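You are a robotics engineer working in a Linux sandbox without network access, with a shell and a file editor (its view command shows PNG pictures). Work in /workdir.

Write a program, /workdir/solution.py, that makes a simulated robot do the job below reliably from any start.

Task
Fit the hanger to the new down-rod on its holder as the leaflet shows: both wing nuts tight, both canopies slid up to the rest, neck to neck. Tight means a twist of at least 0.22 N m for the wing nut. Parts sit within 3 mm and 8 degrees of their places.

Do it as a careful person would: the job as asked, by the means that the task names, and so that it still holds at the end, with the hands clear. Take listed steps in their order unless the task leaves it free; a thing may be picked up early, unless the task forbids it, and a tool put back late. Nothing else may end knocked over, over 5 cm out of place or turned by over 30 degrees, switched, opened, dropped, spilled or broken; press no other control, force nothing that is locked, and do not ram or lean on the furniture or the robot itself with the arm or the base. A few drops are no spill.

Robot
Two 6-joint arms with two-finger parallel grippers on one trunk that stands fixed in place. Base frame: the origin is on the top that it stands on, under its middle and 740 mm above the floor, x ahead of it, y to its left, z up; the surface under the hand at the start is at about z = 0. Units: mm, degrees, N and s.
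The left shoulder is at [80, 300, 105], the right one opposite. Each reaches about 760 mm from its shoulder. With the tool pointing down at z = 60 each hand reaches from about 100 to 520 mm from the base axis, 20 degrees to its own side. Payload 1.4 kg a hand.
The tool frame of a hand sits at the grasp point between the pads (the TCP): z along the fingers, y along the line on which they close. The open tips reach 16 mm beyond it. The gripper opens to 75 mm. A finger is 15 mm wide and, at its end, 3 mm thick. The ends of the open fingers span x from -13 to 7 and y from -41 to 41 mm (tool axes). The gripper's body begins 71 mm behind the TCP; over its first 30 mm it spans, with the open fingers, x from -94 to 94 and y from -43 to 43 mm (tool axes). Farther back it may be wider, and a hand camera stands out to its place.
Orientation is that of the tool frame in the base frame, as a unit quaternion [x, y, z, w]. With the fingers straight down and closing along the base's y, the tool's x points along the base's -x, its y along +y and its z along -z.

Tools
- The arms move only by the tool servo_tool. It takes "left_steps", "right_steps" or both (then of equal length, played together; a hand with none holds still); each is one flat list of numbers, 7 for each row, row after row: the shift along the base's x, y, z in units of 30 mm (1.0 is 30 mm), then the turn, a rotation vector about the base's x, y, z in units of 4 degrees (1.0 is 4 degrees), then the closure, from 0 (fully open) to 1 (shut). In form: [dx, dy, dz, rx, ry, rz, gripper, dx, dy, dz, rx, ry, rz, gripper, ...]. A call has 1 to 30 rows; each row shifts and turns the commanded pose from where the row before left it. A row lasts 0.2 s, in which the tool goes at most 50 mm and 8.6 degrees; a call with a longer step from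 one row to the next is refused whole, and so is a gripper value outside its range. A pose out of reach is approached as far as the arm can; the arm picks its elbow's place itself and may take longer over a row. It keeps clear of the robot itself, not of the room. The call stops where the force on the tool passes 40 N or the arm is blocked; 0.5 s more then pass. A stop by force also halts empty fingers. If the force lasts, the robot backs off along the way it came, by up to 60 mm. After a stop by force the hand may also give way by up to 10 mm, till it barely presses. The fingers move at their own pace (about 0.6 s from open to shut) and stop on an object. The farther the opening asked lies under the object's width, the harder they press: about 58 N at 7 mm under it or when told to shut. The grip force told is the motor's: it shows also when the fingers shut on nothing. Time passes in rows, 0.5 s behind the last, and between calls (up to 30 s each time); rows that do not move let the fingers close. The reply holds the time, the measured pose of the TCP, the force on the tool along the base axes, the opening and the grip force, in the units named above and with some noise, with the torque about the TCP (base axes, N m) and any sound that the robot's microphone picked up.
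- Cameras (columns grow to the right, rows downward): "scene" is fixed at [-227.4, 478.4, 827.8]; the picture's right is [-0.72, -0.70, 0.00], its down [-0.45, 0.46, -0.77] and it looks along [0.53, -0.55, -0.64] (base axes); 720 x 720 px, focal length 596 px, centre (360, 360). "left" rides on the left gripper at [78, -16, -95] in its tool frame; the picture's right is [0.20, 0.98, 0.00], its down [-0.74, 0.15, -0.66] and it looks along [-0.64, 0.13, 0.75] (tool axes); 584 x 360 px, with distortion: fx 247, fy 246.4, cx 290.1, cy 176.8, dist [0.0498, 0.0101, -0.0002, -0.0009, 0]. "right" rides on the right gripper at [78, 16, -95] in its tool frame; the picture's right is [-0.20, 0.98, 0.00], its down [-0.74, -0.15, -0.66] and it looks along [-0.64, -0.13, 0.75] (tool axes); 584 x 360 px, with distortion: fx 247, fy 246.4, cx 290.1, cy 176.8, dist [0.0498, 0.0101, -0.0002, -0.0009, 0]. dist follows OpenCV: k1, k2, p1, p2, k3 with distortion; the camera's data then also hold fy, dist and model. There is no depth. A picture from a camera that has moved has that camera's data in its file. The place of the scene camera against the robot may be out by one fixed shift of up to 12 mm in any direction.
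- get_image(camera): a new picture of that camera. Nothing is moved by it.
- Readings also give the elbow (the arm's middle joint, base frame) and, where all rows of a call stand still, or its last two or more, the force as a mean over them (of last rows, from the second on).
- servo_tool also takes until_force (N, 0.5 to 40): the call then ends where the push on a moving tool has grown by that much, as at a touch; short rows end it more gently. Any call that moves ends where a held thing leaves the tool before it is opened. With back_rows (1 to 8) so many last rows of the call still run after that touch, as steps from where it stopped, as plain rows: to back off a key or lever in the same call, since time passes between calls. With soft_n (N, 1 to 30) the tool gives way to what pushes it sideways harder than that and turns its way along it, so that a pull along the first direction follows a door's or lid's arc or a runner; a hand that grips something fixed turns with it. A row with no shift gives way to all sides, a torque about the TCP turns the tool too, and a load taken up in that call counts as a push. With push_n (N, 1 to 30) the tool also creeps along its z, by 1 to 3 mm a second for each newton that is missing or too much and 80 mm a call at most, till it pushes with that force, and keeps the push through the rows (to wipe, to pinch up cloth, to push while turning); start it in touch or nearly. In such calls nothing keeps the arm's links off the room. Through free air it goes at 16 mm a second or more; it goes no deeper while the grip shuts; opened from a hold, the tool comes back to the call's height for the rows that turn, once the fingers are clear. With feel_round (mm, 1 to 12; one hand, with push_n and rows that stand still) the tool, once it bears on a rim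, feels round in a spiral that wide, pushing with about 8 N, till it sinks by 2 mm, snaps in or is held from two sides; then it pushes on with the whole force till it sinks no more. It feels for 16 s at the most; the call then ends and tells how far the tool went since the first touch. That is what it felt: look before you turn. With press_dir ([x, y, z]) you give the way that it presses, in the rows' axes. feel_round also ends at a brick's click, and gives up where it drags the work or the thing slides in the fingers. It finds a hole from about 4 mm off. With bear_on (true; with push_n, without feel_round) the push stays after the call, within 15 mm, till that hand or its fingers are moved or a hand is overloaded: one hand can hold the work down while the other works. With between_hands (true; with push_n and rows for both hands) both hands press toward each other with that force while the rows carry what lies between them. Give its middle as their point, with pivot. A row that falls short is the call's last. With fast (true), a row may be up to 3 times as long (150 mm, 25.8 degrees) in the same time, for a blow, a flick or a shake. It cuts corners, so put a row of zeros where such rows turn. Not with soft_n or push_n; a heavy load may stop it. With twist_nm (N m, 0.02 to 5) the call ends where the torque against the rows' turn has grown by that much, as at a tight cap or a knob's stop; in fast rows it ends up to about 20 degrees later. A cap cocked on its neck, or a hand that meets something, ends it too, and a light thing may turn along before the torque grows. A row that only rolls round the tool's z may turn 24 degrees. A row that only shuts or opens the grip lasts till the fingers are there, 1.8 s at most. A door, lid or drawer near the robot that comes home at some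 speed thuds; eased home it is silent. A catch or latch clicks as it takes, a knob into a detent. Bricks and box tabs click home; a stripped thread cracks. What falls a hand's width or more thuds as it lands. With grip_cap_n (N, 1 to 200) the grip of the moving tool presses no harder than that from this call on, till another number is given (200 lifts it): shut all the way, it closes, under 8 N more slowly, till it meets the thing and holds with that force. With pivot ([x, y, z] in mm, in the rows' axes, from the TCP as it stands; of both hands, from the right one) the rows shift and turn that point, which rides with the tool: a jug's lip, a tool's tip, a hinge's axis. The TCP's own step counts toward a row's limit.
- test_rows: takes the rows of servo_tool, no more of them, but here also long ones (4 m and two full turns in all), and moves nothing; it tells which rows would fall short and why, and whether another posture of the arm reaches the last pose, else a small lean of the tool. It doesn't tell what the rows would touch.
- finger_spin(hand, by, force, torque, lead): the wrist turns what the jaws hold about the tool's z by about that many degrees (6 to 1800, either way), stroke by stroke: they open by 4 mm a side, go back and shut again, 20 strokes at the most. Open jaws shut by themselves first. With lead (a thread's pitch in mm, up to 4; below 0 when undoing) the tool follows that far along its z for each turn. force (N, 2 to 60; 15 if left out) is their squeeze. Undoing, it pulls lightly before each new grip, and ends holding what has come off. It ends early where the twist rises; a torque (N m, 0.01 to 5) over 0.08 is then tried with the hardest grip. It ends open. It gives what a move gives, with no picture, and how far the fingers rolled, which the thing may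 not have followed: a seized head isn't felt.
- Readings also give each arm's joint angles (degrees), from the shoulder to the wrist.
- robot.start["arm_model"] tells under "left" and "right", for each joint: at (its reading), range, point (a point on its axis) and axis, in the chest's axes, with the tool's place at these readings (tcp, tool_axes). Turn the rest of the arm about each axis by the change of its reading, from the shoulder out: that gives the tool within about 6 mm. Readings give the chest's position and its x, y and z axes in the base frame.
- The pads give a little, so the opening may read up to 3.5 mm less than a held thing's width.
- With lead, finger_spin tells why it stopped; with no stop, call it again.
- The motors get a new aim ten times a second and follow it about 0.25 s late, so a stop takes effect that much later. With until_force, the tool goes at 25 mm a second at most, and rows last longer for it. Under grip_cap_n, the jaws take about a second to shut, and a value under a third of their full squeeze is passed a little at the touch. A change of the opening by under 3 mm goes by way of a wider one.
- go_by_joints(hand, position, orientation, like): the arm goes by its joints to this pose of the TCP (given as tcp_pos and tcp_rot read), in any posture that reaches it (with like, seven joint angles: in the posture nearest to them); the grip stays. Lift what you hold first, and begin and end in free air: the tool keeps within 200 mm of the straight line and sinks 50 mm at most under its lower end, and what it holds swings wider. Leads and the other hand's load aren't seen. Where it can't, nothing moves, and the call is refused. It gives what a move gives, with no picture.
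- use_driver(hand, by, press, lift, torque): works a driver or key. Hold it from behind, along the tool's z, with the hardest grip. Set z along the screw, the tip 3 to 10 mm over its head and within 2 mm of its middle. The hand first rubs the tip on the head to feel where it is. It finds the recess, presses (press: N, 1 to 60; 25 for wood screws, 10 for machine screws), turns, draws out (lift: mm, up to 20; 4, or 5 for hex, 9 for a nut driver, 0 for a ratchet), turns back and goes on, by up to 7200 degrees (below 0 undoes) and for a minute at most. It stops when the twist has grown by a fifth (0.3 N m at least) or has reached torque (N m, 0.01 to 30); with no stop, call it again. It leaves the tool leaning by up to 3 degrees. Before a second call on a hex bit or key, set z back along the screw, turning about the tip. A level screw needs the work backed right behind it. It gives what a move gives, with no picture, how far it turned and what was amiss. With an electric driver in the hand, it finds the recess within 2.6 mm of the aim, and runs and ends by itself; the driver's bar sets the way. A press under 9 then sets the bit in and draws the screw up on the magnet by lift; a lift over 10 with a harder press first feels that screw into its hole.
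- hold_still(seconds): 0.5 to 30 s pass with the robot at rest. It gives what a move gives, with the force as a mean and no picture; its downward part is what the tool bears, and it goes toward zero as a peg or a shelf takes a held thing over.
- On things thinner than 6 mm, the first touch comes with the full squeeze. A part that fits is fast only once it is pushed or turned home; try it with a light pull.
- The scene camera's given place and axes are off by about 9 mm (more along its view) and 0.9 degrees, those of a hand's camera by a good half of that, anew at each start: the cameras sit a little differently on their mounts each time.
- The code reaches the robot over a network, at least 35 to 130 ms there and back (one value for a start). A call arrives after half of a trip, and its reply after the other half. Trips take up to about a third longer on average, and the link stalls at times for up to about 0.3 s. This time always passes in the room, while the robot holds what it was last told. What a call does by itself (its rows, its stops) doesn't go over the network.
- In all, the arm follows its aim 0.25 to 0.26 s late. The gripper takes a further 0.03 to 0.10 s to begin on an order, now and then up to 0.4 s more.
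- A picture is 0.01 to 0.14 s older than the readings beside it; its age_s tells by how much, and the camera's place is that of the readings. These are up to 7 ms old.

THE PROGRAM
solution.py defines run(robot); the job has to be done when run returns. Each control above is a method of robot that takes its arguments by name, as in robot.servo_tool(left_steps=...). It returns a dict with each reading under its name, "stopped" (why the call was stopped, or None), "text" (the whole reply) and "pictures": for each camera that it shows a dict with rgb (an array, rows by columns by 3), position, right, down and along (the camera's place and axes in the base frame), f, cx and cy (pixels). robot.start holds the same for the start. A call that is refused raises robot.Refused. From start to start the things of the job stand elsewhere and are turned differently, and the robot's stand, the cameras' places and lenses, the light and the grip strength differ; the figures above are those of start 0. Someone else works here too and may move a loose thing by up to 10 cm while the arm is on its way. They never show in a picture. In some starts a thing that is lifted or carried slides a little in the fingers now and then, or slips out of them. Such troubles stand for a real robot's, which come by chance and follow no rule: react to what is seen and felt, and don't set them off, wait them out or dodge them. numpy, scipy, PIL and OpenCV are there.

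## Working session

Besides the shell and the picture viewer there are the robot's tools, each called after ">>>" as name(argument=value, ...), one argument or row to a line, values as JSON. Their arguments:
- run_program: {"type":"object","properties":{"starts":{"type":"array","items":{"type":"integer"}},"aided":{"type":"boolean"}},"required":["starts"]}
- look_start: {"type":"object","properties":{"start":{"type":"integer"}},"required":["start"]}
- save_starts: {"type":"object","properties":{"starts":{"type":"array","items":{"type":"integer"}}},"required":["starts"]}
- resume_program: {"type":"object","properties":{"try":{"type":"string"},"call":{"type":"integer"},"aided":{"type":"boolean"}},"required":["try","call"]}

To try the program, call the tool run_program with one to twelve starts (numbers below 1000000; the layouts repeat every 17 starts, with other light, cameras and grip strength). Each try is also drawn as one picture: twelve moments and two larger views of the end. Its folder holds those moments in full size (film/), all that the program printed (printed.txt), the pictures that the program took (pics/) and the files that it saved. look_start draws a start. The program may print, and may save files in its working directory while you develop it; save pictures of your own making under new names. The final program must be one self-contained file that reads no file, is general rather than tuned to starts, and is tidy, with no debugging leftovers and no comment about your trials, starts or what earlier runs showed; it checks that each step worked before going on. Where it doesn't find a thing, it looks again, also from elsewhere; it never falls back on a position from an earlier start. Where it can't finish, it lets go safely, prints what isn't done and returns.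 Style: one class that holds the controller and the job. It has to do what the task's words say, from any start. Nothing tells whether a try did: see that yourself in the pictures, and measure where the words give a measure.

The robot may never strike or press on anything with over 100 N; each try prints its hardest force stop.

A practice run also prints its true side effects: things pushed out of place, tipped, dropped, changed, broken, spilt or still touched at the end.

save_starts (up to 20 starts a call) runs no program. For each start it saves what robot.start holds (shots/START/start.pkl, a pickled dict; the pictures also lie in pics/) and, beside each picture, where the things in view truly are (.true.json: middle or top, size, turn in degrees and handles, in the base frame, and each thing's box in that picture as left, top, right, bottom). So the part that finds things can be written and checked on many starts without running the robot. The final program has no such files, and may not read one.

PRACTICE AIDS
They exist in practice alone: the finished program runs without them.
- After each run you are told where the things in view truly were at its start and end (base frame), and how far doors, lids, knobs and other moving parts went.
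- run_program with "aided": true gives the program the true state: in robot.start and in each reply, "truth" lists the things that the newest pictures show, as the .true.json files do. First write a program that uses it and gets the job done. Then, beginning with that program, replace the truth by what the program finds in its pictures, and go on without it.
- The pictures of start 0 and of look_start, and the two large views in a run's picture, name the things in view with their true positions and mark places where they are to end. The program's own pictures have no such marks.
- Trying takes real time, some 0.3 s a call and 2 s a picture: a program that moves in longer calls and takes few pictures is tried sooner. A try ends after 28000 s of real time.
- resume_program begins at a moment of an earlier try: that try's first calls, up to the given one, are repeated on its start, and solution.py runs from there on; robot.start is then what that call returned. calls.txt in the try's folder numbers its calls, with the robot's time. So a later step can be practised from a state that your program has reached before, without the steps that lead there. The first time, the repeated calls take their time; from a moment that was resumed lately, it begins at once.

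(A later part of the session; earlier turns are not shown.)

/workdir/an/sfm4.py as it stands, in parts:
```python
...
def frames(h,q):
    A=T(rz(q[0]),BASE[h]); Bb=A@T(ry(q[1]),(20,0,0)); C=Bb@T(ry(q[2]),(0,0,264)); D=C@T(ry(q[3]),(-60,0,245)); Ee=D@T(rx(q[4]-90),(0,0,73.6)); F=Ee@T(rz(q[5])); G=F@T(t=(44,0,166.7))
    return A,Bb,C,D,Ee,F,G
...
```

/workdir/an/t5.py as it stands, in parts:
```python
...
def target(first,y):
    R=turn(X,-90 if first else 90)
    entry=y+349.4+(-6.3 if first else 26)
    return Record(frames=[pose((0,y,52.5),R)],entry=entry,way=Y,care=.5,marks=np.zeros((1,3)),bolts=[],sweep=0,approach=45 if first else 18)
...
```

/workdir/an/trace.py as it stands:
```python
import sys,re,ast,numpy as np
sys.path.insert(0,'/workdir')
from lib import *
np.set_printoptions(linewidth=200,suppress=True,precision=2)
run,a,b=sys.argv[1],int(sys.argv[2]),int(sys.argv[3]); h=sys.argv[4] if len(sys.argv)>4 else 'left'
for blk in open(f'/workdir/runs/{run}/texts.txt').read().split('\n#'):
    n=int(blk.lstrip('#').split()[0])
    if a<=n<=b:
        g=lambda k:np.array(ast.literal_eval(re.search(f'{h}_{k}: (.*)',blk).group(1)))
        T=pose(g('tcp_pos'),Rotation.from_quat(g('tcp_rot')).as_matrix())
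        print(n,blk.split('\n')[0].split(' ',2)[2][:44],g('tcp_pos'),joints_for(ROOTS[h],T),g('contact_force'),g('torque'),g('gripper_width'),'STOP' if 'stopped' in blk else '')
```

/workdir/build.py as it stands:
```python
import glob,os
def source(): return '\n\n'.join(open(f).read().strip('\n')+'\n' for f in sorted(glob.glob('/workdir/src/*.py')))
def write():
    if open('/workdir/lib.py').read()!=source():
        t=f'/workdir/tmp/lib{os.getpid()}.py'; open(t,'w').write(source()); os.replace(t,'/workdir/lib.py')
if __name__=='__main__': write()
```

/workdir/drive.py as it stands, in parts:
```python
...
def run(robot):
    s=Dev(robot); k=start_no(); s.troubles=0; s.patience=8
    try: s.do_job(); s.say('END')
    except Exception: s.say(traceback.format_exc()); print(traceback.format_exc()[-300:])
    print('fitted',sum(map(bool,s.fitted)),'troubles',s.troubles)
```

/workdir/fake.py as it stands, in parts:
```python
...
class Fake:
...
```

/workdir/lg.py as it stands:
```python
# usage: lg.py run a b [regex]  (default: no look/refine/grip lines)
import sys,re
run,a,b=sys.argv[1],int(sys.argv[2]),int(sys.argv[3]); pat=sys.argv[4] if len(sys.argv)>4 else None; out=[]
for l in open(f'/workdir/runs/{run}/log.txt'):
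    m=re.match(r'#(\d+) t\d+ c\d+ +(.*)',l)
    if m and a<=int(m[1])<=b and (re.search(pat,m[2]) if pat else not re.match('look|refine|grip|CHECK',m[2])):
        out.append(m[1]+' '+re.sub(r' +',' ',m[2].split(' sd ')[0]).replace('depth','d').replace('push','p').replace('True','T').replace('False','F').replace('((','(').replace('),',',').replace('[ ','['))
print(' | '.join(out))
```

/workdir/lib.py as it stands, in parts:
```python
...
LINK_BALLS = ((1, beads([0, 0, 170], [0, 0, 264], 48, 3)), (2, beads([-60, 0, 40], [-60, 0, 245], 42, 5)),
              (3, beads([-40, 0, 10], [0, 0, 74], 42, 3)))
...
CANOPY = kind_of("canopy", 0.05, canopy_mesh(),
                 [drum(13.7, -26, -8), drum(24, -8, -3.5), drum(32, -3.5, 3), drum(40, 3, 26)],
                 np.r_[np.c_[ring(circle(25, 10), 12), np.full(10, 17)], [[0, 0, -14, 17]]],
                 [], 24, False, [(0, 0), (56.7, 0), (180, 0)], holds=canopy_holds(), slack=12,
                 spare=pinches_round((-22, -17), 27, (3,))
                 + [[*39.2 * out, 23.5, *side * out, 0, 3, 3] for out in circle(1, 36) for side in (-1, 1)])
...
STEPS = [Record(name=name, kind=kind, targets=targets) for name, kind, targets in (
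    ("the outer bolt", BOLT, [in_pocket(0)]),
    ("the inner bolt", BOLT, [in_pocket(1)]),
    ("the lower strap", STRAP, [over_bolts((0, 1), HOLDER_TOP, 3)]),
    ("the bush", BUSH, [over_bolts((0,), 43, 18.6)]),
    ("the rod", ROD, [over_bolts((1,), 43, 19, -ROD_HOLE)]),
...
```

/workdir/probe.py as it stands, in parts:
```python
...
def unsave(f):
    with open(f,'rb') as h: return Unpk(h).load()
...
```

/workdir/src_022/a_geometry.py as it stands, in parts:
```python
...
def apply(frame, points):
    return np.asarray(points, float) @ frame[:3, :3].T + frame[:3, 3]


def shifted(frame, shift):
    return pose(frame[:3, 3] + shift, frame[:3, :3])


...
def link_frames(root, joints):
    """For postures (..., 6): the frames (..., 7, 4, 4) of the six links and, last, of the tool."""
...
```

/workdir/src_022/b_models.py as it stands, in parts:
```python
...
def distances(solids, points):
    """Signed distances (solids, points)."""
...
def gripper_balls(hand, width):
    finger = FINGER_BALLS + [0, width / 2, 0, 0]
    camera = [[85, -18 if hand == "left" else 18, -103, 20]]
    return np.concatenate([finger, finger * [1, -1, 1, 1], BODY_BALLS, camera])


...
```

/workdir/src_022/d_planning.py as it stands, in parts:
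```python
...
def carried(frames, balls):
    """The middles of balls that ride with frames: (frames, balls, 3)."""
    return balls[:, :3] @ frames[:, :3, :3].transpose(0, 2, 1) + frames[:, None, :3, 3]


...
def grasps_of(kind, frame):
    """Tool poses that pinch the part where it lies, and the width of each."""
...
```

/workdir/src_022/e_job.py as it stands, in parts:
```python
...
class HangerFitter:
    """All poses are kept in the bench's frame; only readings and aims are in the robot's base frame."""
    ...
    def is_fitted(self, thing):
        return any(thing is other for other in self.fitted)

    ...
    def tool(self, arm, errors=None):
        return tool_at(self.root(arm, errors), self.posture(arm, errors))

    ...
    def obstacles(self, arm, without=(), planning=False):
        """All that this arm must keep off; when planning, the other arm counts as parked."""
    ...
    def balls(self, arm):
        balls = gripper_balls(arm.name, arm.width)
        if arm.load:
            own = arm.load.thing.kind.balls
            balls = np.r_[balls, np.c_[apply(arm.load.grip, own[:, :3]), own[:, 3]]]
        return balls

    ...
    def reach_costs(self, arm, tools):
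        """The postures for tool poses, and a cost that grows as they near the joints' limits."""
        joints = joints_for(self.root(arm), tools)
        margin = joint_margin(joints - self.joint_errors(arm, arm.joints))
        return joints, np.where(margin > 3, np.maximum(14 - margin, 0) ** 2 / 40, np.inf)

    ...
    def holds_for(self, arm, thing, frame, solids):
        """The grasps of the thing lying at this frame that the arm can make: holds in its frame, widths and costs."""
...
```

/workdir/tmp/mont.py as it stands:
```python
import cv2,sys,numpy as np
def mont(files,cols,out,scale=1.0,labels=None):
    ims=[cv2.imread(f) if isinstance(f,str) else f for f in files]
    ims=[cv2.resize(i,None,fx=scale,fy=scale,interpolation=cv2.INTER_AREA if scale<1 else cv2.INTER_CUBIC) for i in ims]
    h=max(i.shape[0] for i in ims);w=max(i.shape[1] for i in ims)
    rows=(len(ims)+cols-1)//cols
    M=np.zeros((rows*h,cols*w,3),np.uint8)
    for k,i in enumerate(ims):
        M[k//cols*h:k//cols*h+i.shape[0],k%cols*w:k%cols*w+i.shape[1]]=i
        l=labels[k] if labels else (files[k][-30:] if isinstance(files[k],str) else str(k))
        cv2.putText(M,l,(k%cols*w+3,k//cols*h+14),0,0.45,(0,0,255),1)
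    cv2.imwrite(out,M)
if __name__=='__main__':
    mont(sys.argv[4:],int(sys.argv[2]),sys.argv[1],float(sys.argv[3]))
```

```bash
cd /workdir/an; cat plantest.py; cat t42.py | head -40; grep -n "def grasps_of" -A32 ../src/d_planning.py ../src/b_models.py ../src/c_w_finding.py | cut -d- -f3- | cut -c1-170; grep -n "def visits" -A8 ../src/*.py | cut -d- -f3-; ls ../runs/022_start517/ck08*
```

```text
from common import *
import os; os.chdir('/workdir/tmp')
import probe,fake
from probe import *
def found_things(k):
    from sv import truth_run,RUNS
    T=truth_run(RUNS[k]); out=[]
    for t in unsave(f'/workdir/tmp/found{k}.pk'):
        q=min((q for q in T if q.kind is t.kind),key=lambda q:np.linalg.norm(q.at-t.frame[:3,3]))
        f=t.frame.copy()
        if np.linalg.norm(q.at-f[:3,3])>3: f[:3,3]=q.at
        out.append(thing_of(t.kind,f,spread_of(2,2,.7,.5,.5,2)))
    return out
def fitter(k):
    s=HangerFitter(fake.Fake(k)); s.errors[:2]=-origin(k)[:2]; s.things=found_things(k); s.searching=False
    s.say=lambda *a:None
    for a in s.arms.values(): a.joints=a.parked
    return s
if __name__=='__main__':
  for k in map(int,sys.argv[1:]):
    s=fitter(k); out=[]; t0=time.time()
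    for n,st in enumerate(STEPS):
        kind,targets=st.kind,st.targets
        c=[t for t in s.things if t.kind is kind and not s.is_fitted(t)]
        if not c: out.append(kind.name+' ?'); continue
        for m in range(6):
            t1=time.time(); w=next((t for t in s.things if not s.is_fitted(t) and s.is_in_the_way(t,kind)),None)
            p=s.choose([w],next(x.targets for x in STEPS if x.kind is w.kind),False) if w else s.choose(c,targets)
            dt=f'({time.time()-t1:.0f}s)'*(time.time()-t1>8)
            if p is None: out.append((w.kind if w else kind).name.upper()+' NONE'+dt); s.fitted[n]=c[0]; c[0].frame=targets[0].frames[0]; break
            if p.target is None:
                T=p.thing.frame@p.hold; out.append(f'SHOVE {p.arm.name[0]}{p.cost:.1f} way{p.way} z{T[:3,2]} at{T[:3,3]}'+dt); p.thing.frame=nearest_rest(p.thing.kind,shifted(p.thing.frame,SHOVE*p.way)); continue
            stg=not p.target.entry
            tag=('WAY ' if w else '')+f'{p.thing.kind.name[-4:]} {p.arm.name[0]}{p.cost:.1f}'+('>' if stg else '')+('' if stg or p.target is targets[0] else '*')+dt
            if p.awkward:
                T=p.thing.frame@p.hold; tag+=f'[AWK w{p.width}/{p.opening} tilt{angle_between(T[:3,2],-Z):.0f} lean{np.degrees(np.arcsin(T[2,1])):.0f} lead{p.lead[0]:.1f} left{angle_between(p.goal[:3,2],Z):.0f}]'
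            if stg or p.cost>4 or dt: out.append(tag)
            if stg: p.thing.moves+=1; p.thing.frame=nearest_rest(p.thing.kind,p.goal)
            else: s.fitted[n]=p.thing; p.thing.frame=p.goal if kind is not CANOPY else targets[0].frames[0]; break
    print(k,'|'.join(out),round(time.time()-t0,1),flush=True)
from plantest import *
def blockers(s,arm,tool,balls,solids):
    root=s.root(arm); j,c=s.reach_costs(arm,tool[None]); fr=link_frames(root,j)
    P=np.r_[apply(tool,balls[:,:3]),np.concatenate([carried(fr[:,l],b)[0] for l,b in LINK_BALLS])]; R=np.r_[balls[:,3],np.concatenate([b[:,3] for l,b in LINK_BALLS])]
    d=distances(solids,P)-R; m=np.unravel_index(d.argmin(),d.shape); tb=(P[:,2]-R)
    return f'c{c[0]:.1f} sol{m[0]} at {solids[m[0],:3]} ball{m[1]}/{len(balls)} {balls[min(m[1],len(balls)-1)]} d{d.min():.1f} table {tb.min():.1f} ball {balls[min(tb.argmin(),len(balls)-1)]} j {j[0].round()}'
k,p=15,(175,109,8)
s=fitter(k); t=min(s.things,key=lambda t:np.linalg.norm(t.frame[:3,3]-p)); kind=t.kind
for arm in s.arms.values():
    solids=s.obstacles(arm,[t],True)
    g=awkward_grasps(kind,t.frame,s.chance,200000)
    costs=g.costs+s.reach_costs(arm,g.tools)[1]
    costs[carried(g.tools,gripper_balls(arm.name,30)[::7])[...,2].min(1)<-2]=np.inf
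    g=subset(g,np.isfinite(costs)); gaps=[]
    for st,_ in visits(g.tools,leads=g.leads):
        j,c=s.reach_costs(arm,st); gaps.append(np.where(np.isfinite(c),clearance(s.root(arm),j,gripper_balls(arm.name,49),solids,4),-50))
    gaps=np.array(gaps).T; o=np.argsort(-gaps.min(1))
    for i in o[:3]:
        print(arm.name,gaps[i],g.costs[i].round(1),g.tools[i][:3,2],g.tools[i][:3,1],g.widths[i]); st=visits(g.tools[i:i+1],leads=g.leads[i:i+1])[gaps[i].argmin()][0][0]
        print('    ',blockers(s,arm,st,gripper_balls(arm.name,49),solids))
print([(t.kind.name,t.frame[:3,3].round()) for t in s.things])
k,p=9,(119,-501,26)
s=fitter(k); t=min(s.things,key=lambda t:np.linalg.norm(t.frame[:3,3]-p)); kind=t.kind; arm=s.arms['right']
solids=s.obstacles(arm,[t],True); g=awkward_grasps(kind,t.frame,s.chance)
costs=g.costs+s.reach_costs(arm,g.tools)[1]; g=subset(g,np.isfinite(costs))
for w in set(g.widths):
    own=g.widths==w; g.costs[own]+=s.pose_costs(arm,visits(g.tools[own],leads=g.leads[own]),w+kind.slack,solids)
g=subset(g,np.argsort(g.costs)[:np.isfinite(g.costs).sum()])
surface=apply(t.frame,surface_points(kind.mesh,int(50*kind.radius)))
print('now',distances(solids,surface).min())
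for tool,w,lead,c in list(zip(g.tools,g.widths,g.leads,g.costs))[:25]:
    balls,steps=gripper_balls('left',w+kind.slack),[backed(tool,d,lead) for d in (0,6,14,25)]
    gaps=cKDTree(surface).query(carried(np.array(steps),balls),distance_upper_bound=25)[0]-balls[:,3]
    print(c.round(1),w,lead,gaps.min(1),[distances(solids,surface+st[:3,3]-tool[:3,3]).min().round(1) for st in steps],tool[:3,3])
../src/d_planning.py:103:def grasps_of(kind, frame):
    """Tool poses that pinch the part where it lies, and the width of each."""
    if kind.holds:
        tools, widths = frame @ np.array([hold for hold, _ in kind.holds]), np.array([width for _, width in kind.holds])
        return tools[tools[:, 2, 2] < -0.2], widths[tools[:, 2, 2] < -0.2]
    pinches = kind.pinches[np.abs(kind.pinches[:, 3:6] @ frame[2, :3]) < 0.72]
    points, closing = apply(frame, pinches[:, :3]), pinches[:, 3:6] @ frame[:3, :3].T
    down = unit(closing * closing[:, 2:] - Z)
    tools = np.tile(np.eye(4), (len(TILTS), len(pinches), 1, 1))
    for tool, tilt in zip(tools, TILTS):
        tool[:, :3, :3] = np.stack([np.cross(closing, down), closing, down], -1) @ turn(Y, -tilt)
        pads = {depth: pad_point(tilt, depth) for depth in set(pinches[:, 7])}
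        tool[:, :3, 3] = points - np.einsum("nij,nj->ni", tool[:, :3, :3], [pads[depth] for depth in pinches[:, 7]])
    return tools.reshape(-1, 4, 4), np.tile(pinches[:, 6], len(TILTS))


def awkward_grasps(kind, frame, chance, count=40000):
    """Tool poses in any attitude whose pads cover two opposite points of the part, at the cost of being askew.

    Each comes with a lead: the direction in the tool's frame along which the hand moves in.
    """
    pinches = kind.all_pinches[chance.integers(len(kind.all_pinches), size=count)]
    across = pinches[:, 3:6] @ frame[:3, :3].T
    closing = unit(across + chance.normal(0, 0.25, (count, 3)) * chance.uniform(size=(count, 1)) ** 0.5)
    aside = unit(np.cross(closing, chance.normal(-Z, 0.6, (count, 3))))
    tools = np.tile(np.eye(4), (count, 1, 1))
    tools[:, :3, :3] = np.stack([aside, closing, np.cross(aside, closing)], -1)
    pads = chance.uniform([-8, 0, 6], [3.5, 0, 14.5], (count, 3))
    tools[:, :3, 3] = apply(frame, pinches[:, :3]) - np.einsum("nij,nj->ni", tools[:, :3, :3], pads)
    half = np.einsum("ni,nij->nj", across, tools[:, :3, :3]) * pinches[:, 6:7] / 2
    x, _, z = np.array([pads - half, pads + half]).transpose(2, 0, 1)
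    cover = np.min([TIP - z, FINGER[-1, 1] - x, 0.7 * (x - np.interp(z, FINGER[:, 0], FINGER[:, 2]))], (0, 1))
    skew = np.degrees(np.arccos((across * closing).sum(1).clip(-1, 1)))
../src/d_planning.py:154:def visits(tools, away=None, leads=Z):
    """The stages through which a hand comes to these poses and leaves them, each with the gap wanted there."""
    lifted = all_shifted(tools, 2.5 * Z)
    last = backed(tools, 25, leads) if away is None else all_shifted(tools, away)
    return [(lifted, 2.5), (backed(lifted, 10, leads), 8), (backed(tools, 40, leads), 15), (last, 10)]


def cheapest(plans):
    return min(filter(None, plans), key=lambda plan: plan.cost, default=None)
../runs/022_start517/ck0809.pk
../runs/022_start517/ck0824.pk
../runs/022_start517/ck0856.pk
```

```bash
cd /workdir/an; cat > ckp.py <<'E'
from common import *
import os; os.chdir('/workdir/tmp')
import probe,fake
from probe import *
def at_ck(run,n):
    s=HangerFitter(fake.Fake(int(run.split('start')[1])%17)); s.__dict__.update(unsave(f'/workdir/runs/{run}/ck{n:04d}.pk')); s.say=lambda *a:print('  ',*a); return s
def blockers(s,arm,tool,balls,solids):
    root=s.root(arm); j,c=s.reach_costs(arm,tool[None]); fr=link_frames(root,j)
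    P=np.r_[apply(tool,balls[:,:3]),np.concatenate([carried(fr[:,l],b)[0] for l,b in LINK_BALLS])]; R=np.r_[balls[:,3],np.concatenate([b[:,3] for l,b in LINK_BALLS])]
    d=distances(solids,P)-R; m=np.unravel_index(d.argmin(),d.shape); tb=(P[:,2]-R)
    return f'c{c[0]:.1f} sol{m[0]} at {solids[m[0],:3].round()} ball{m[1]}/{len(balls)} {balls[min(m[1],len(balls)-1)].round()} d{d.min():.1f} table {tb.min():.1f} j {j[0].round()}'
E
cat > t54.py <<'E'
from ckp import *
s=at_ck('022_start517',856); t=[t for t in s.things if t.hanging and not s.is_fitted(t)][0]; target=STEPS[12].targets[0]; arm=s.arms['right']
solids=s.obstacles(arm,[t],planning=True)
for left in (42,20,0):
    f=shifted(target.frames[0],-left*Y); tools,w=grasps_of(CANOPY,f); j,c=s.reach_costs(arm,tools); h=s.holds_for(arm,t,f,solids)
    print(left,len(tools),'reach',np.isfinite(c).sum(),[np.isfinite(c[w==x]).sum() for x in (3,27)],'free',[(h.widths==x).sum() for x in (3,27)],np.sort(h.costs)[:4])
    for k in np.flatnonzero(np.isfinite(c)&(w==27))[np.argsort(c[np.isfinite(c)&(w==27)])][::6][:6]:
        print('   z',tools[k][:3,2],'x',tools[k][:3,0],blockers(s,arm,tools[k],gripper_balls('right',39),solids))
print(sorted({(w,round(np.degrees(np.arcsin(h[2,2]))),round(float(h[2,0]),1)) for h,w in CANOPY.holds}))
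E
python t54.py | cut -c1-900
```

```text
42 144 reach 6 [np.int64(0), np.int64(6)] free [np.int64(0), np.int64(0)] []
   z [ 0.77 -0.61 -0.21] x [-0.59 -0.79  0.16] c0.0 sol67 at [   0. -232.   51.] ball96/288 [-63.  23. -44.   3.] d-13.7 table 6.7 j [-30.  32. 141. -70.   8. -98.]
20 144 reach 9 [np.int64(0), np.int64(9)] free [np.int64(0), np.int64(0)] []
   z [ 0.69 -0.61 -0.4 ] x [-0.53 -0.79  0.3 ] c0.0 sol67 at [   0. -232.   51.] ball98/288 [-35.  23. -44.   3.] d-10.9 table 11.8 j [ -26.   22.  139.  -46.   15. -103.]
   z [-0.21 -0.61 -0.77] x [ 0.16 -0.79  0.59] c2.0 sol67 at [   0. -232.   51.] ball232/288 [-35. -23. -44.   3.] d-10.9 table 38.5 j [ -19.   43.   76.   62.   40. -113.]
0 144 reach 13 [np.int64(3), np.int64(10)] free [np.int64(0), np.int64(0)] []
   z [ 0.69 -0.61 -0.4 ] x [-0.53 -0.79  0.3 ] c0.0 sol67 at [   0. -232.   51.] ball200/288 [-33. -20. -16.   1.] d-11.8 table 11.8 j [ -23.   21.  141.  -47.   18. -102.]
   z [ 0.21 -0.61 -0.77] x [-0.16 -0.79  0.59] c1.0 sol67 at [   0. -232.   51.] ball200/288 [-33. -20. -16.   1.] d-12.3 table 38.5 j [ -19.   24.  109.   21.   31. -111.]
[(3.0, -90, 0.0), (3.0, -82, -0.1), (3.0, -82, 0.1), (3.0, -75, -0.3), (3.0, -68, -0.4), (3.0, -67, -0.4), (3.0, -60, -0.5), (3.0, -53, -0.6), (3.0, -52, -0.6), (3.0, -45, -0.7), (3.0, -38, -0.8), (3.0, -37, -0.8), (3.0, -30, -0.9), (27.0, 0, 1.0), (27.0, 37, 0.8), (27.0, 38, 0.8)]
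```

```bash
cd /workdir; for d in runs/022_*; do awk -v d=${d:14} '/^#/{n=$0} /stopped|out of reach|fell short|could not/{ if (n !~ /twist_nm/) print d, n, "=>", substr($0,1,170)}' $d/texts.txt; done | cut -c1-260; grep -h "TROUBLE" runs/022_start5{11,13,15,17,19,22,23,25}/log.txt /dev/null -H | sed 's/runs.022_start//; s/.log.txt:/ /; s/ t[0-9]* c[0-9]* TROUBLE//' | tr '\n' '|' | cut -c1-1500
```

```text
511 #283 servo_tool {'left_steps': 2, 'grip_cap_n': 12} => stopped in row 2 (left hand): the held thing left the tool; the commanded pose is now the measured one
512 #793 servo_tool {'right_steps': 2} => right hand out of reach, approached as far as the arm can: row 1 (row 1: the arm can't take that pose from this posture; short by 0.0 mm and 3.0 degrees)
512 #821 servo_tool {'left_steps': 30} => stopped in row 21 (left hand): the force on the tool passed its limit at 45 N (the readings are from after the stop); the commanded pose is now the measured one
513 #532 servo_tool {'left_steps': 9} => stopped in row 8 (left hand): the force on the tool passed its limit at 45 N (the readings are from after the stop); the commanded pose is now the measured one
517 #311 servo_tool {'right_steps': 2, 'grip_cap_n': 12} => stopped in row 1 (right hand): the held thing left the tool; the commanded pose is now the measured one
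519 #660 servo_tool {'left_steps': 2} => left hand out of reach, approached as far as the arm can: row 1 (row 1: the arm can't take that pose from this posture; short by 0.0 mm and 3.0 degrees)
520 #355 servo_tool {'right_steps': 6} => stopped in row 6 (right hand): the held thing left the tool; the commanded pose is now the measured one
520 #358 servo_tool {'right_steps': 6} => stopped in row 3 (right hand): the held thing left the tool; the commanded pose is now the measured one
520 #1081 servo_tool {'right_steps': 8} => stopped in row 1 (right hand): the held thing left the tool; the commanded pose is now the measured one
522 #668 servo_tool {'left_steps': 2} => left hand out of reach, approached as far as the arm can: row 1 (row 1: the arm can't take that pose from this posture; short by 0.0 mm and 3.0 degrees)
522 #691 servo_tool {'left_steps': 2} => left hand out of reach, approached as far as the arm can: row 1 (row 1: the arm can't take that pose from this posture; short by 0.0 mm and 4.0 degrees)
522 #704 servo_tool {'right_steps': 8} => stopped in row 8 (right hand): the held thing left the tool; the commanded pose is now the measured one
522 #727 servo_tool {'right_steps': 30} => stopped in row 9 (right hand): the held thing left the tool; the commanded pose is now the measured one
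523 #184 servo_tool {'left_steps': 12} => stopped in row 11 (left hand): the held thing left the tool; the commanded pose is now the measured one
523 #828 servo_tool {'left_steps': 26} => stopped in row 14 (left hand): the held thing left the tool; the commanded pose is now the measured one
526 #550 servo_tool {'left_steps': 2} => left hand out of reach, approached as far as the arm can: row 1 (row 1: the arm can't take that pose from this posture; short by 0.0 mm and 3.0 degrees)
511 #284 Missing washer|511 #295 Missing washer|513 #339 Trouble the washer has slipped|513 #532 Trouble the arm was stopped on its way|515 #796 Trouble the canopy does not go onto its place|517 #193 Trouble the canopy has slipped|517 #311 Missing washer|517 #339 Trouble the washer has slipped|517 #358 Trouble the washer has slipped|517 #377 Trouble the washer has slipped|517 #856 Trouble the canopy cannot be reached on the rod|517 #856 Trouble the canopy cannot be reached on the rod|517 #856 Trouble the canopy cannot be reached on the rod|517 #856 Trouble the canopy cannot be reached on the rod|522 #704 Trouble the arm was stopped on its way|522 #730 Trouble the arm was stopped on its way|523 #184 Trouble the arm was stopped on its way|523 #219 Missing bush|523 #335 Missing strap|523 #828 Trouble the arm was stopped on its way|525 #805 Trouble the canopy has slipped|525 #814 Missing canopy|525 #826 Missing canopy|525 #851 Missing canopy|
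```

```bash
cd /workdir/an; python ../lg.py 022_start513 514 560 | cut -c1-700; python trace.py 022_start513 519 536 left | cut -c1-170; python ../lg.py 022_start512 794 830 . | cut -c1-1800; python trace.py 022_start512 817 824 left | cut -c1-170; python show.py 022_start513 524 526 530 533 022_start512 815 820 full s=600 c=3 || ls ../runs/022_start513/v05[23]*.pk ../runs/022_start512/v08*.pk | xargs -n1 basename | tr '\n' ' '
```

```text
514 nut 23 0 [-0.55 -64.16 76.65] 90.28 | 517 twist 91.64 0.26 37.2 3.5 | 518 twist 91.29 0.52 37.2 4.7 | 519 twist 90.82 0.51 37.2 4.7 | 521 PLAN wing nut left 0.53 0.0 T 3.6 [0. 0. 1.] [-60. -500. 10.2] 0 | 532 TROUBLE Trouble the arm was stopped on its way | 541 PLAN wing nut left 4.65 9.2 F 15.0 [0. 0. 1.] [0. 0. 76.] 150 | 555 p 3 d 0.41 off 1.01 | 560 p 3 d 2.41 off 0.71
519 {'left_steps': 3} [458.6 249.9  85.9] [-8.43 23.29 84.76 55.56 -4.43 -5.24] [ 4.8 -3.1  1.8] [0.27 0.06 0.6 ] 37.2 
520 {'left_steps': 2} [458.  250.7  85.1] [-8.43 23.39 84.79 55.64 -3.81 -1.98] [ 0.8 -0.8 -0.6] [0.02 0.03 0.06] 50.3 
521 {'left_steps': 8} [457.3 250.7 120.1] [-8.42 23.16 77.15 63.52 -3.86 -2.31] [-5.7 -0.1 -1.7] [-0.06 -0.03 -0.01] 50.3 
522 {'left_steps': 20} [556.8 435.7  50.1] [19.95 34.91 80.73 31.   19.95 21.2 ] [ 3.9  2.4 -0.3] [-0.04  0.05 -0.03] 12.4 
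524 {'left_steps': 7} [573.1 429.1  33. ] [18.5  38.64 78.73 28.67 19.09 19.91] [-6.7 -2.5  0.3] [-0.04  0.04 -0.03] 12.4 
526 {'left_steps': 2} [578.8 428.2  25.5] [18.24 39.94 78.51 27.1  19.18 19.9 ] [-3.3  0.3  1.1] [-0.1   0.04 -0.02] 12.4 
527 {'left_steps': 4} [581.3 427.5  22.4] [18.05 40.5  78.35 26.51 19.09 19.96] [-2.3  0.   0.4] [-0.05  0.06 -0.05] 12.4 
528 {'left_steps': 2, 'grip_cap_n': 20} [583.3 428.1  23.2] [18.03 40.52 78.33 25.98 19.04 19.99] [1.5 2.4 2.1] [-0.01  0.03 -0.06] 3.0 
529 {'left_steps': 13} [558.9 438.2  53.8] [20.03 34.28 81.36 29.67 19.59 21.04] [ 6.3  2.9 -0.6] [ 0.04 -0.03  0.12] 3.0 
531 {'left_steps': 30} [ 398.1 -121.4  129.2] [-56.47  39.91  55.2   52.44 -27.05 -42.96] [-0.3  0.   0.9] [-0.02 -0.02 -0.06] 3.0 
532 {'left_steps': 9} [ 370.3 -164.6   26.2] [-63.37  66.92  26.75  68.06 -34.96 -46.99] [-0.8 -4.7  8.3] [-0.04  0.02 -0.05] 3.0 STOP
533 {'left_steps': 2} [ 370.4 -165.    26.9] [-63.32  68.15  24.06  69.67 -34.74 -47.03] [-3.4  5.9  2.7] [-0.04 -0.07 -0.05] 3.0 
535 {'left_steps': 5} [ 368.2 -158.7   11.3] [-64.01  69.    26.35  69.15 -37.54 -47.1 ] [-7.4 -5.4 35.7] [-0.31 -0.19 -0.15] 3.0 
536 {'left_steps': 17} [ 391.8 -174.2   38.9] [-54.72  53.07  50.65  42.97   2.78   6.58] [ 5.9 -9.4  0.5] [0.08 0.02 0.09] 2.9 
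794 CHECKPOINT the outer wing nut rss 331 | 794 PLAN wing nut right 16.75 0.0 T 38.6 [-0.34 0. 0.94] [-260. 60. 10.34] 0 | 796 look r 1 0.67 450 1.46 | 796 refine wing nut T 0.92 52 [-0.04 0.38 0.15 0.05 -0. 0.22] [-36.99 66.77 6.43] | 798 look r 1 0.64 401 1.42 | 798 refine wing nut T 0.71 11 [-0.58 0.26 0.07 -0.06 0.08 -0.83] [-37.58 67.04 6.5 ] | 803 look r 1 0.7 443 1.37 | 803 grip T [(0.82, 71)] [0.38 0.05 0.04 1.7 -0.03 1. ] | 806 look r 1 0.59 231 1.97 | 806 grip T [(0.76, 65)] [-0.1 0.02 -0.1 -0.01 0.09 -0.14] | 810 look r 1 0.64 231 1.61 | 810 refine wing nut T 0.51 92 [-3.92 2.58 -0.12 -0.08 -0.15 -1.86] [-263.8 62.91 7.42] | 810 CHECKPOINT the outer wing nut rss 331 | 810 PLAN wing nut left 4.29 0.0 T 38.6 [0. 0. 1.] [-300. 0. 12.22] 0 | 813 look l 1 0.69 433 1.02 | 813 refine wing nut T 0.46 121 [-0.79 -0.11 -0.04 -2.41 -1.11 -2.13] [-263.95 62.89 7.36] | 815 look l 1 0.68 436 0.87 | 815 refine wing nut T 0.34 139 [0.49 -0.64 0.31 -1.46 -1.85 -2.13] [-263.92 62.95 7.3 ] | 820 look l 1 0.69 432 0.92 | 820 grip T [(0.93, 127)] [-7.26 -0.37 2.8 2.42 -30.53 2.6 ] | 821 TROUBLE Trouble the arm was stopped on its way | 823 look l 1 0.73 208 2.06 | 823 grip T [(0.9, 123)] [-0.09 0.03 0.13 0.05 -0.17 -0.03] | 828 END
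817 {'left_steps': 4} [190.2 -22.2  25.4] [-70.51   4.71 125.51  20.52  -8.36 -11.95] [-3.7  3.6 13.2] [ 0.35 -0.09  0.18] 47.9 
818 {'left_steps': 2, 'grip_cap_n': 20} [194.5 -30.6  26.5] [-70.49   5.16 125.55  17.92  -8.61 -11.36] [-0.3 -0.4  5.3] [ 0.1  -0.04  0.05] 37.9 
819 {'left_steps': 14} [185.6 -14.   62.1] [-71.1   -2.23 124.47  26.18  -8.9  -11.54] [ 1.1 -0.1 -2.5] [-0.04 -0.01 -0.05] 37.9 
821 {'left_steps': 30} [148.7 -91.3  54.4] [-54.15  23.01 119.68  13.8   51.44 -79.08] [ 2.4 -1.3  5.3] [ 0.5  -0.59  0.05] 37.9 STOP
822 {'left_steps': 2} [147.9 -89.9  54.4] [-54.16  22.88 119.5   14.65  51.31 -77.99] [ 0.7 -0.6  0.3] [ 0.   -0.05 -0.12] 37.9 
824 {'left_steps': 4} [145.6 -86.3  58.2] [-54.25  22.07 118.65  18.45  50.75 -77.22] [ 1.1  0.1 -3.1] [-0.03  0.06  0.02] 37.9 
v0803.pk v0806.pk v0810.pk v0813.pk v0815.pk v0820.pk v0823.pk v0523.pk v0525.pk v0530.pk v0534.pk v0537.pk Traceback (most recent call last):
  File "/workdir/an/show.py", line 19, in <module>
    for ov in ((0,1) if 'both' in sys.argv else (not 'plain' in sys.argv,)): ims.append(tile(run,a,float(o.get('r',30)),int(o.get('s',700 if full else 340)),full,ov,eval(o.get('at','None'))))
                                                                                        ~~~~^^^^^^^^^^^^^^^^^^^^^^^^^^^^^^^^^^^^^^^^^^^^^^^^^^^^^^^^^^^^^^^^^^^^^^^^^^^^^^^^^^^^^^^^^^^^^^^^^^
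  File "/workdir/an/show.py", line 7, in tile
    v=view_of(run,n); v.hidden=None; F=placed(finger_mesh(v.width),v.tool); S=joined(BENCH_MESH,F)
  File "/workdir/an/show.py", line 5, in view_of
    v=unsave(f'/workdir/runs/{run}/v{int(n):04d}.pk'); v.rgb=cv2.imdecode(v.jpg,1); v.fields={}; c=v.camera; v.camera=inverse(v.tool)@c; v.hidden=gripper_mask(v,np.eye(4),v.width); v.camera=c; return v
  File "/workdir/probe.py", line 41, in unsave
    with open(f,'rb') as h: return Unpk(h).load()
         ~~~~^^^^^^^^
FileNotFoundError: [Errno 2] No such file or directory: '/workdir/runs/022_start513/v0524.pk'
```

```bash
cd /workdir; wc -l src/*.py; cat drive.py; cat probe.py
```

```text
   236 src/a_geometry.py
   383 src/b_models.py
   357 src/c_vision.py
   241 src/c_w_finding.py
   200 src/d_planning.py
  1378 src/e_job.py
  2795 total
import sys; sys.path.insert(0,'/workdir')
from probe import *
import traceback
def run(robot):
    s=Dev(robot); k=start_no(); s.troubles=0; s.patience=8
    try: s.do_job(); s.say('END')
    except Exception: s.say(traceback.format_exc()); print(traceback.format_exc()[-300:])
    print('fitted',sum(map(bool,s.fitted)),'troubles',s.troubles)
import sys; sys.path.insert(0,'/workdir')
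from lib import *
import resource,pickle,json,glob,os,re,time
np.set_printoptions(linewidth=200,suppress=True,precision=2)
LS=[-150,150,-250,150,150,50,0,-450,50,150,-400,-100,-100,150,50,-250,50]
def start_no(): return int(re.search(r'start(\d+)',os.getcwd()).group(1))
def origin(k): return np.array([460-50*(k%17==10),LS[k%17]+164,0.])
def truth_of(k):
    T={}
    for f in glob.glob(f'/workdir/shots/{k%17}/pics/*.true.json'):
        for t in json.load(open(f))['things']: T[(t['name'],tuple(t['centre']))]=t
    return [t for t in T.values() if 'size' in t and 'plug' not in t['name'] and 'leaflet' not in t['name']]
KIND={'hanger bolt':BOLT,'hanger strap':STRAP,'brass bush':BUSH,'new down-rod':ROD,'rubber reel':REEL,'wide washer':WASHER,'wing nut':NUT,'new canopy':CANOPY}
KINDS_BY={k.name:k for k in KIND.values()}
def true_things(k):
    out=[]
    for t in truth_of(k):
        kind=KIND[t['name']]; plain=t['tilt'] in ((90,) if kind is CANOPY else (0,1))
        out.append(Record(kind=kind,frame=pose(np.array(t['centre'])-origin(k)+[0,0,{ROD:.5}.get(0,0)] if 0 else np.array(t['centre'])-origin(k),turn(Z,t['yaw']+30*(kind is BOLT))),spread=spread_of(2,2,.7,.5,.5,2),plain=plain,done=False,staged=False))
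    for t in out:
        if t.kind is CANOPY and not t.plain: t.frame=pose(t.frame[:3,3],t.frame[:3,:3]@turn(Y,56.7*SIGN.get(k%17,1)))
    return out
SIGN={}
class Counter:
    def __init__(s,robot,n=0): s.r=robot; s.n=n; s.start=robot.start; s.Refused=getattr(robot,'Refused',Exception); s.texts=open('texts.txt','a'); s.truth={}
    def __getattr__(s,name):
        def f(**k):
            s.n+=1; r=getattr(s.r,name)(**k)
            for t in r.get('truth') or []: s.truth[(t['name'],tuple(t.get('centre',())))]=t
            if r.get('truth'): json.dump(list(s.truth.values()),open('truth.json','w'))
            if name!='get_image': s.texts.write(f'#{s.n} {name} { {a:(b if "steps" not in a else len(b)//7) for a,b in k.items()} }\n{r.get("text")}\n'); s.texts.flush()
            return r
        return f
class Pk(pickle.Pickler):
    def persistent_id(s,o): return o.name if isinstance(o,Record) and hasattr(o,'pinches') else 'Y' if o is Y else None
class Unpk(pickle.Unpickler):
    def persistent_load(s,n): return Y if n=='Y' else KINDS_BY[n]
def save(o,f):
    with open(f,'wb') as h: Pk(h).dump(o)
def unsave(f):
    with open(f,'rb') as h: return Unpk(h).load()
class Dev(HangerFitter):
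    def __init__(s,robot):
        s.logf=open('log.txt','a'); s.t0=time.process_time()
        if robot.start.get('time_s',0)>0.5:
            src,n=open('/workdir/resume.txt').read().split(); s.__dict__.update(unsave(f'/workdir/runs/{src}/ck{int(n):04d}.pk')); s.robot=Counter(robot,int(n)); s.resumed=True; s.upgrade()
        else: s.resumed=False; super().__init__(Counter(robot))
    def upgrade(s):
        if 'fitted' not in s.__dict__:
            done=[t for t in s.things if t.done]; s.fitted=[None]*13
            for k,st in enumerate(STEPS):
                c=[t for t in done if t.kind is st.kind]
                if c: s.fitted[k]=min(c,key=lambda t:np.linalg.norm(t.frame[:3,3]-st.targets[0].frames[0][:3,3])); done=[t for t in done if t is not s.fitted[k]]
            for t in s.things: t.moves=t.replans=0; t.hanging=False; t.plan=getattr(t,'plan',None)
            s.misses,s.upset,s.setbacks,s.last_seen=[],False,0,None; s.__dict__.pop('bolts'); s.__dict__.pop('rod')
            for a in s.arms.values(): a.expected=a.reading; a.trimming=.5; a.lens=lens_of(s.robot.get_image(camera=a.name)['pictures'][a.name])
    def get_ready(s):
        if not s.resumed: super().get_ready(); s.say('stand',s.errors[:3]+np.r_[origin(start_no())[:2],0])
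    def trim(s,arm):
        root=ROOTS[arm.name]; unit_sag=gravity_torques(arm.joints,[(6,1.0,arm.load.grip[:3,3] if arm.load else np.zeros(3))])
        with open('sag.txt','a') as f: print(json.dumps([s.robot.n,arm.name,arm.load.thing.kind.name if arm.load else '',difference(arm.reading,arm.expected).round(2).tolist(),(arm.joints-joints_for(root,arm.expected)).round(3).tolist(),unit_sag.round(3).tolist(),arm.way.tolist()]),file=f)
        super().trim(arm)
    def say(s,*a):
        a=[round(float(x),2) if isinstance(x,(float,np.floating)) else x for x in a]
        print(f'#{s.robot.n} t{s.reply.get("time_s",0):.0f} c{time.process_time()-s.t0:.0f}',*a,file=s.logf,flush=True)
    def checkpoint(s,tag=''):
        d={k:v for k,v in s.__dict__.items() if k not in('robot','logf','t0','resumed','last','fits','views')}; d['reply']={k:v for k,v in s.reply.items() if k!='pictures'}
        save(d,'ck%04d.pk'%s.robot.n); s.say('CHECKPOINT',tag,'rss',resource.getrusage(resource.RUSAGE_SELF).ru_maxrss//1024)
    def look(s,arm):
        v=super().look(arm); v.n=s.robot.n; v.hand=arm.name; s.keep(v); s.say('look',arm.name[0],int(v.anchored),v.found.share,int(v.found.total),v.found.loose); return v
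    def keep(s,v):
        arm=s.arms[v.hand]
        save(Record(jpg=cv2.imencode('.png',v.rgb)[1],lens=v.lens,camera=v.camera,tool=v.tool,width=v.width,hand=v.hand,n=v.n,anchored=v.anchored,things=s.things,load=arm.load,links={h:link_frames(s.root(a),s.posture(a)) for h,a in s.arms.items()},stand=s.stand()),'v%04d.pk'%v.n)
    def refine(s,arm,thing,view,*a,**k):
        f=thing.frame; ok=super().refine(arm,thing,view,*a,**k); s.say('  refine',thing.kind.name,ok,s.last.share,int(s.last.total),difference(s.last.frame,f),thing.frame[:3,3]); s.keep(view); return ok
    def refine_grip(s,arm,view,*a,**k):
        f=arm.load.grip; ok=super().refine_grip(arm,view,*a,**k); s.say('  grip',ok,[(round(x.share,2),int(x.total)) for x in s.fits].__repr__().replace('np.float64',''),difference(arm.load.grip,f),'sd',np.linalg.norm(arm.load.spread,axis=1)); s.keep(view); return ok
```

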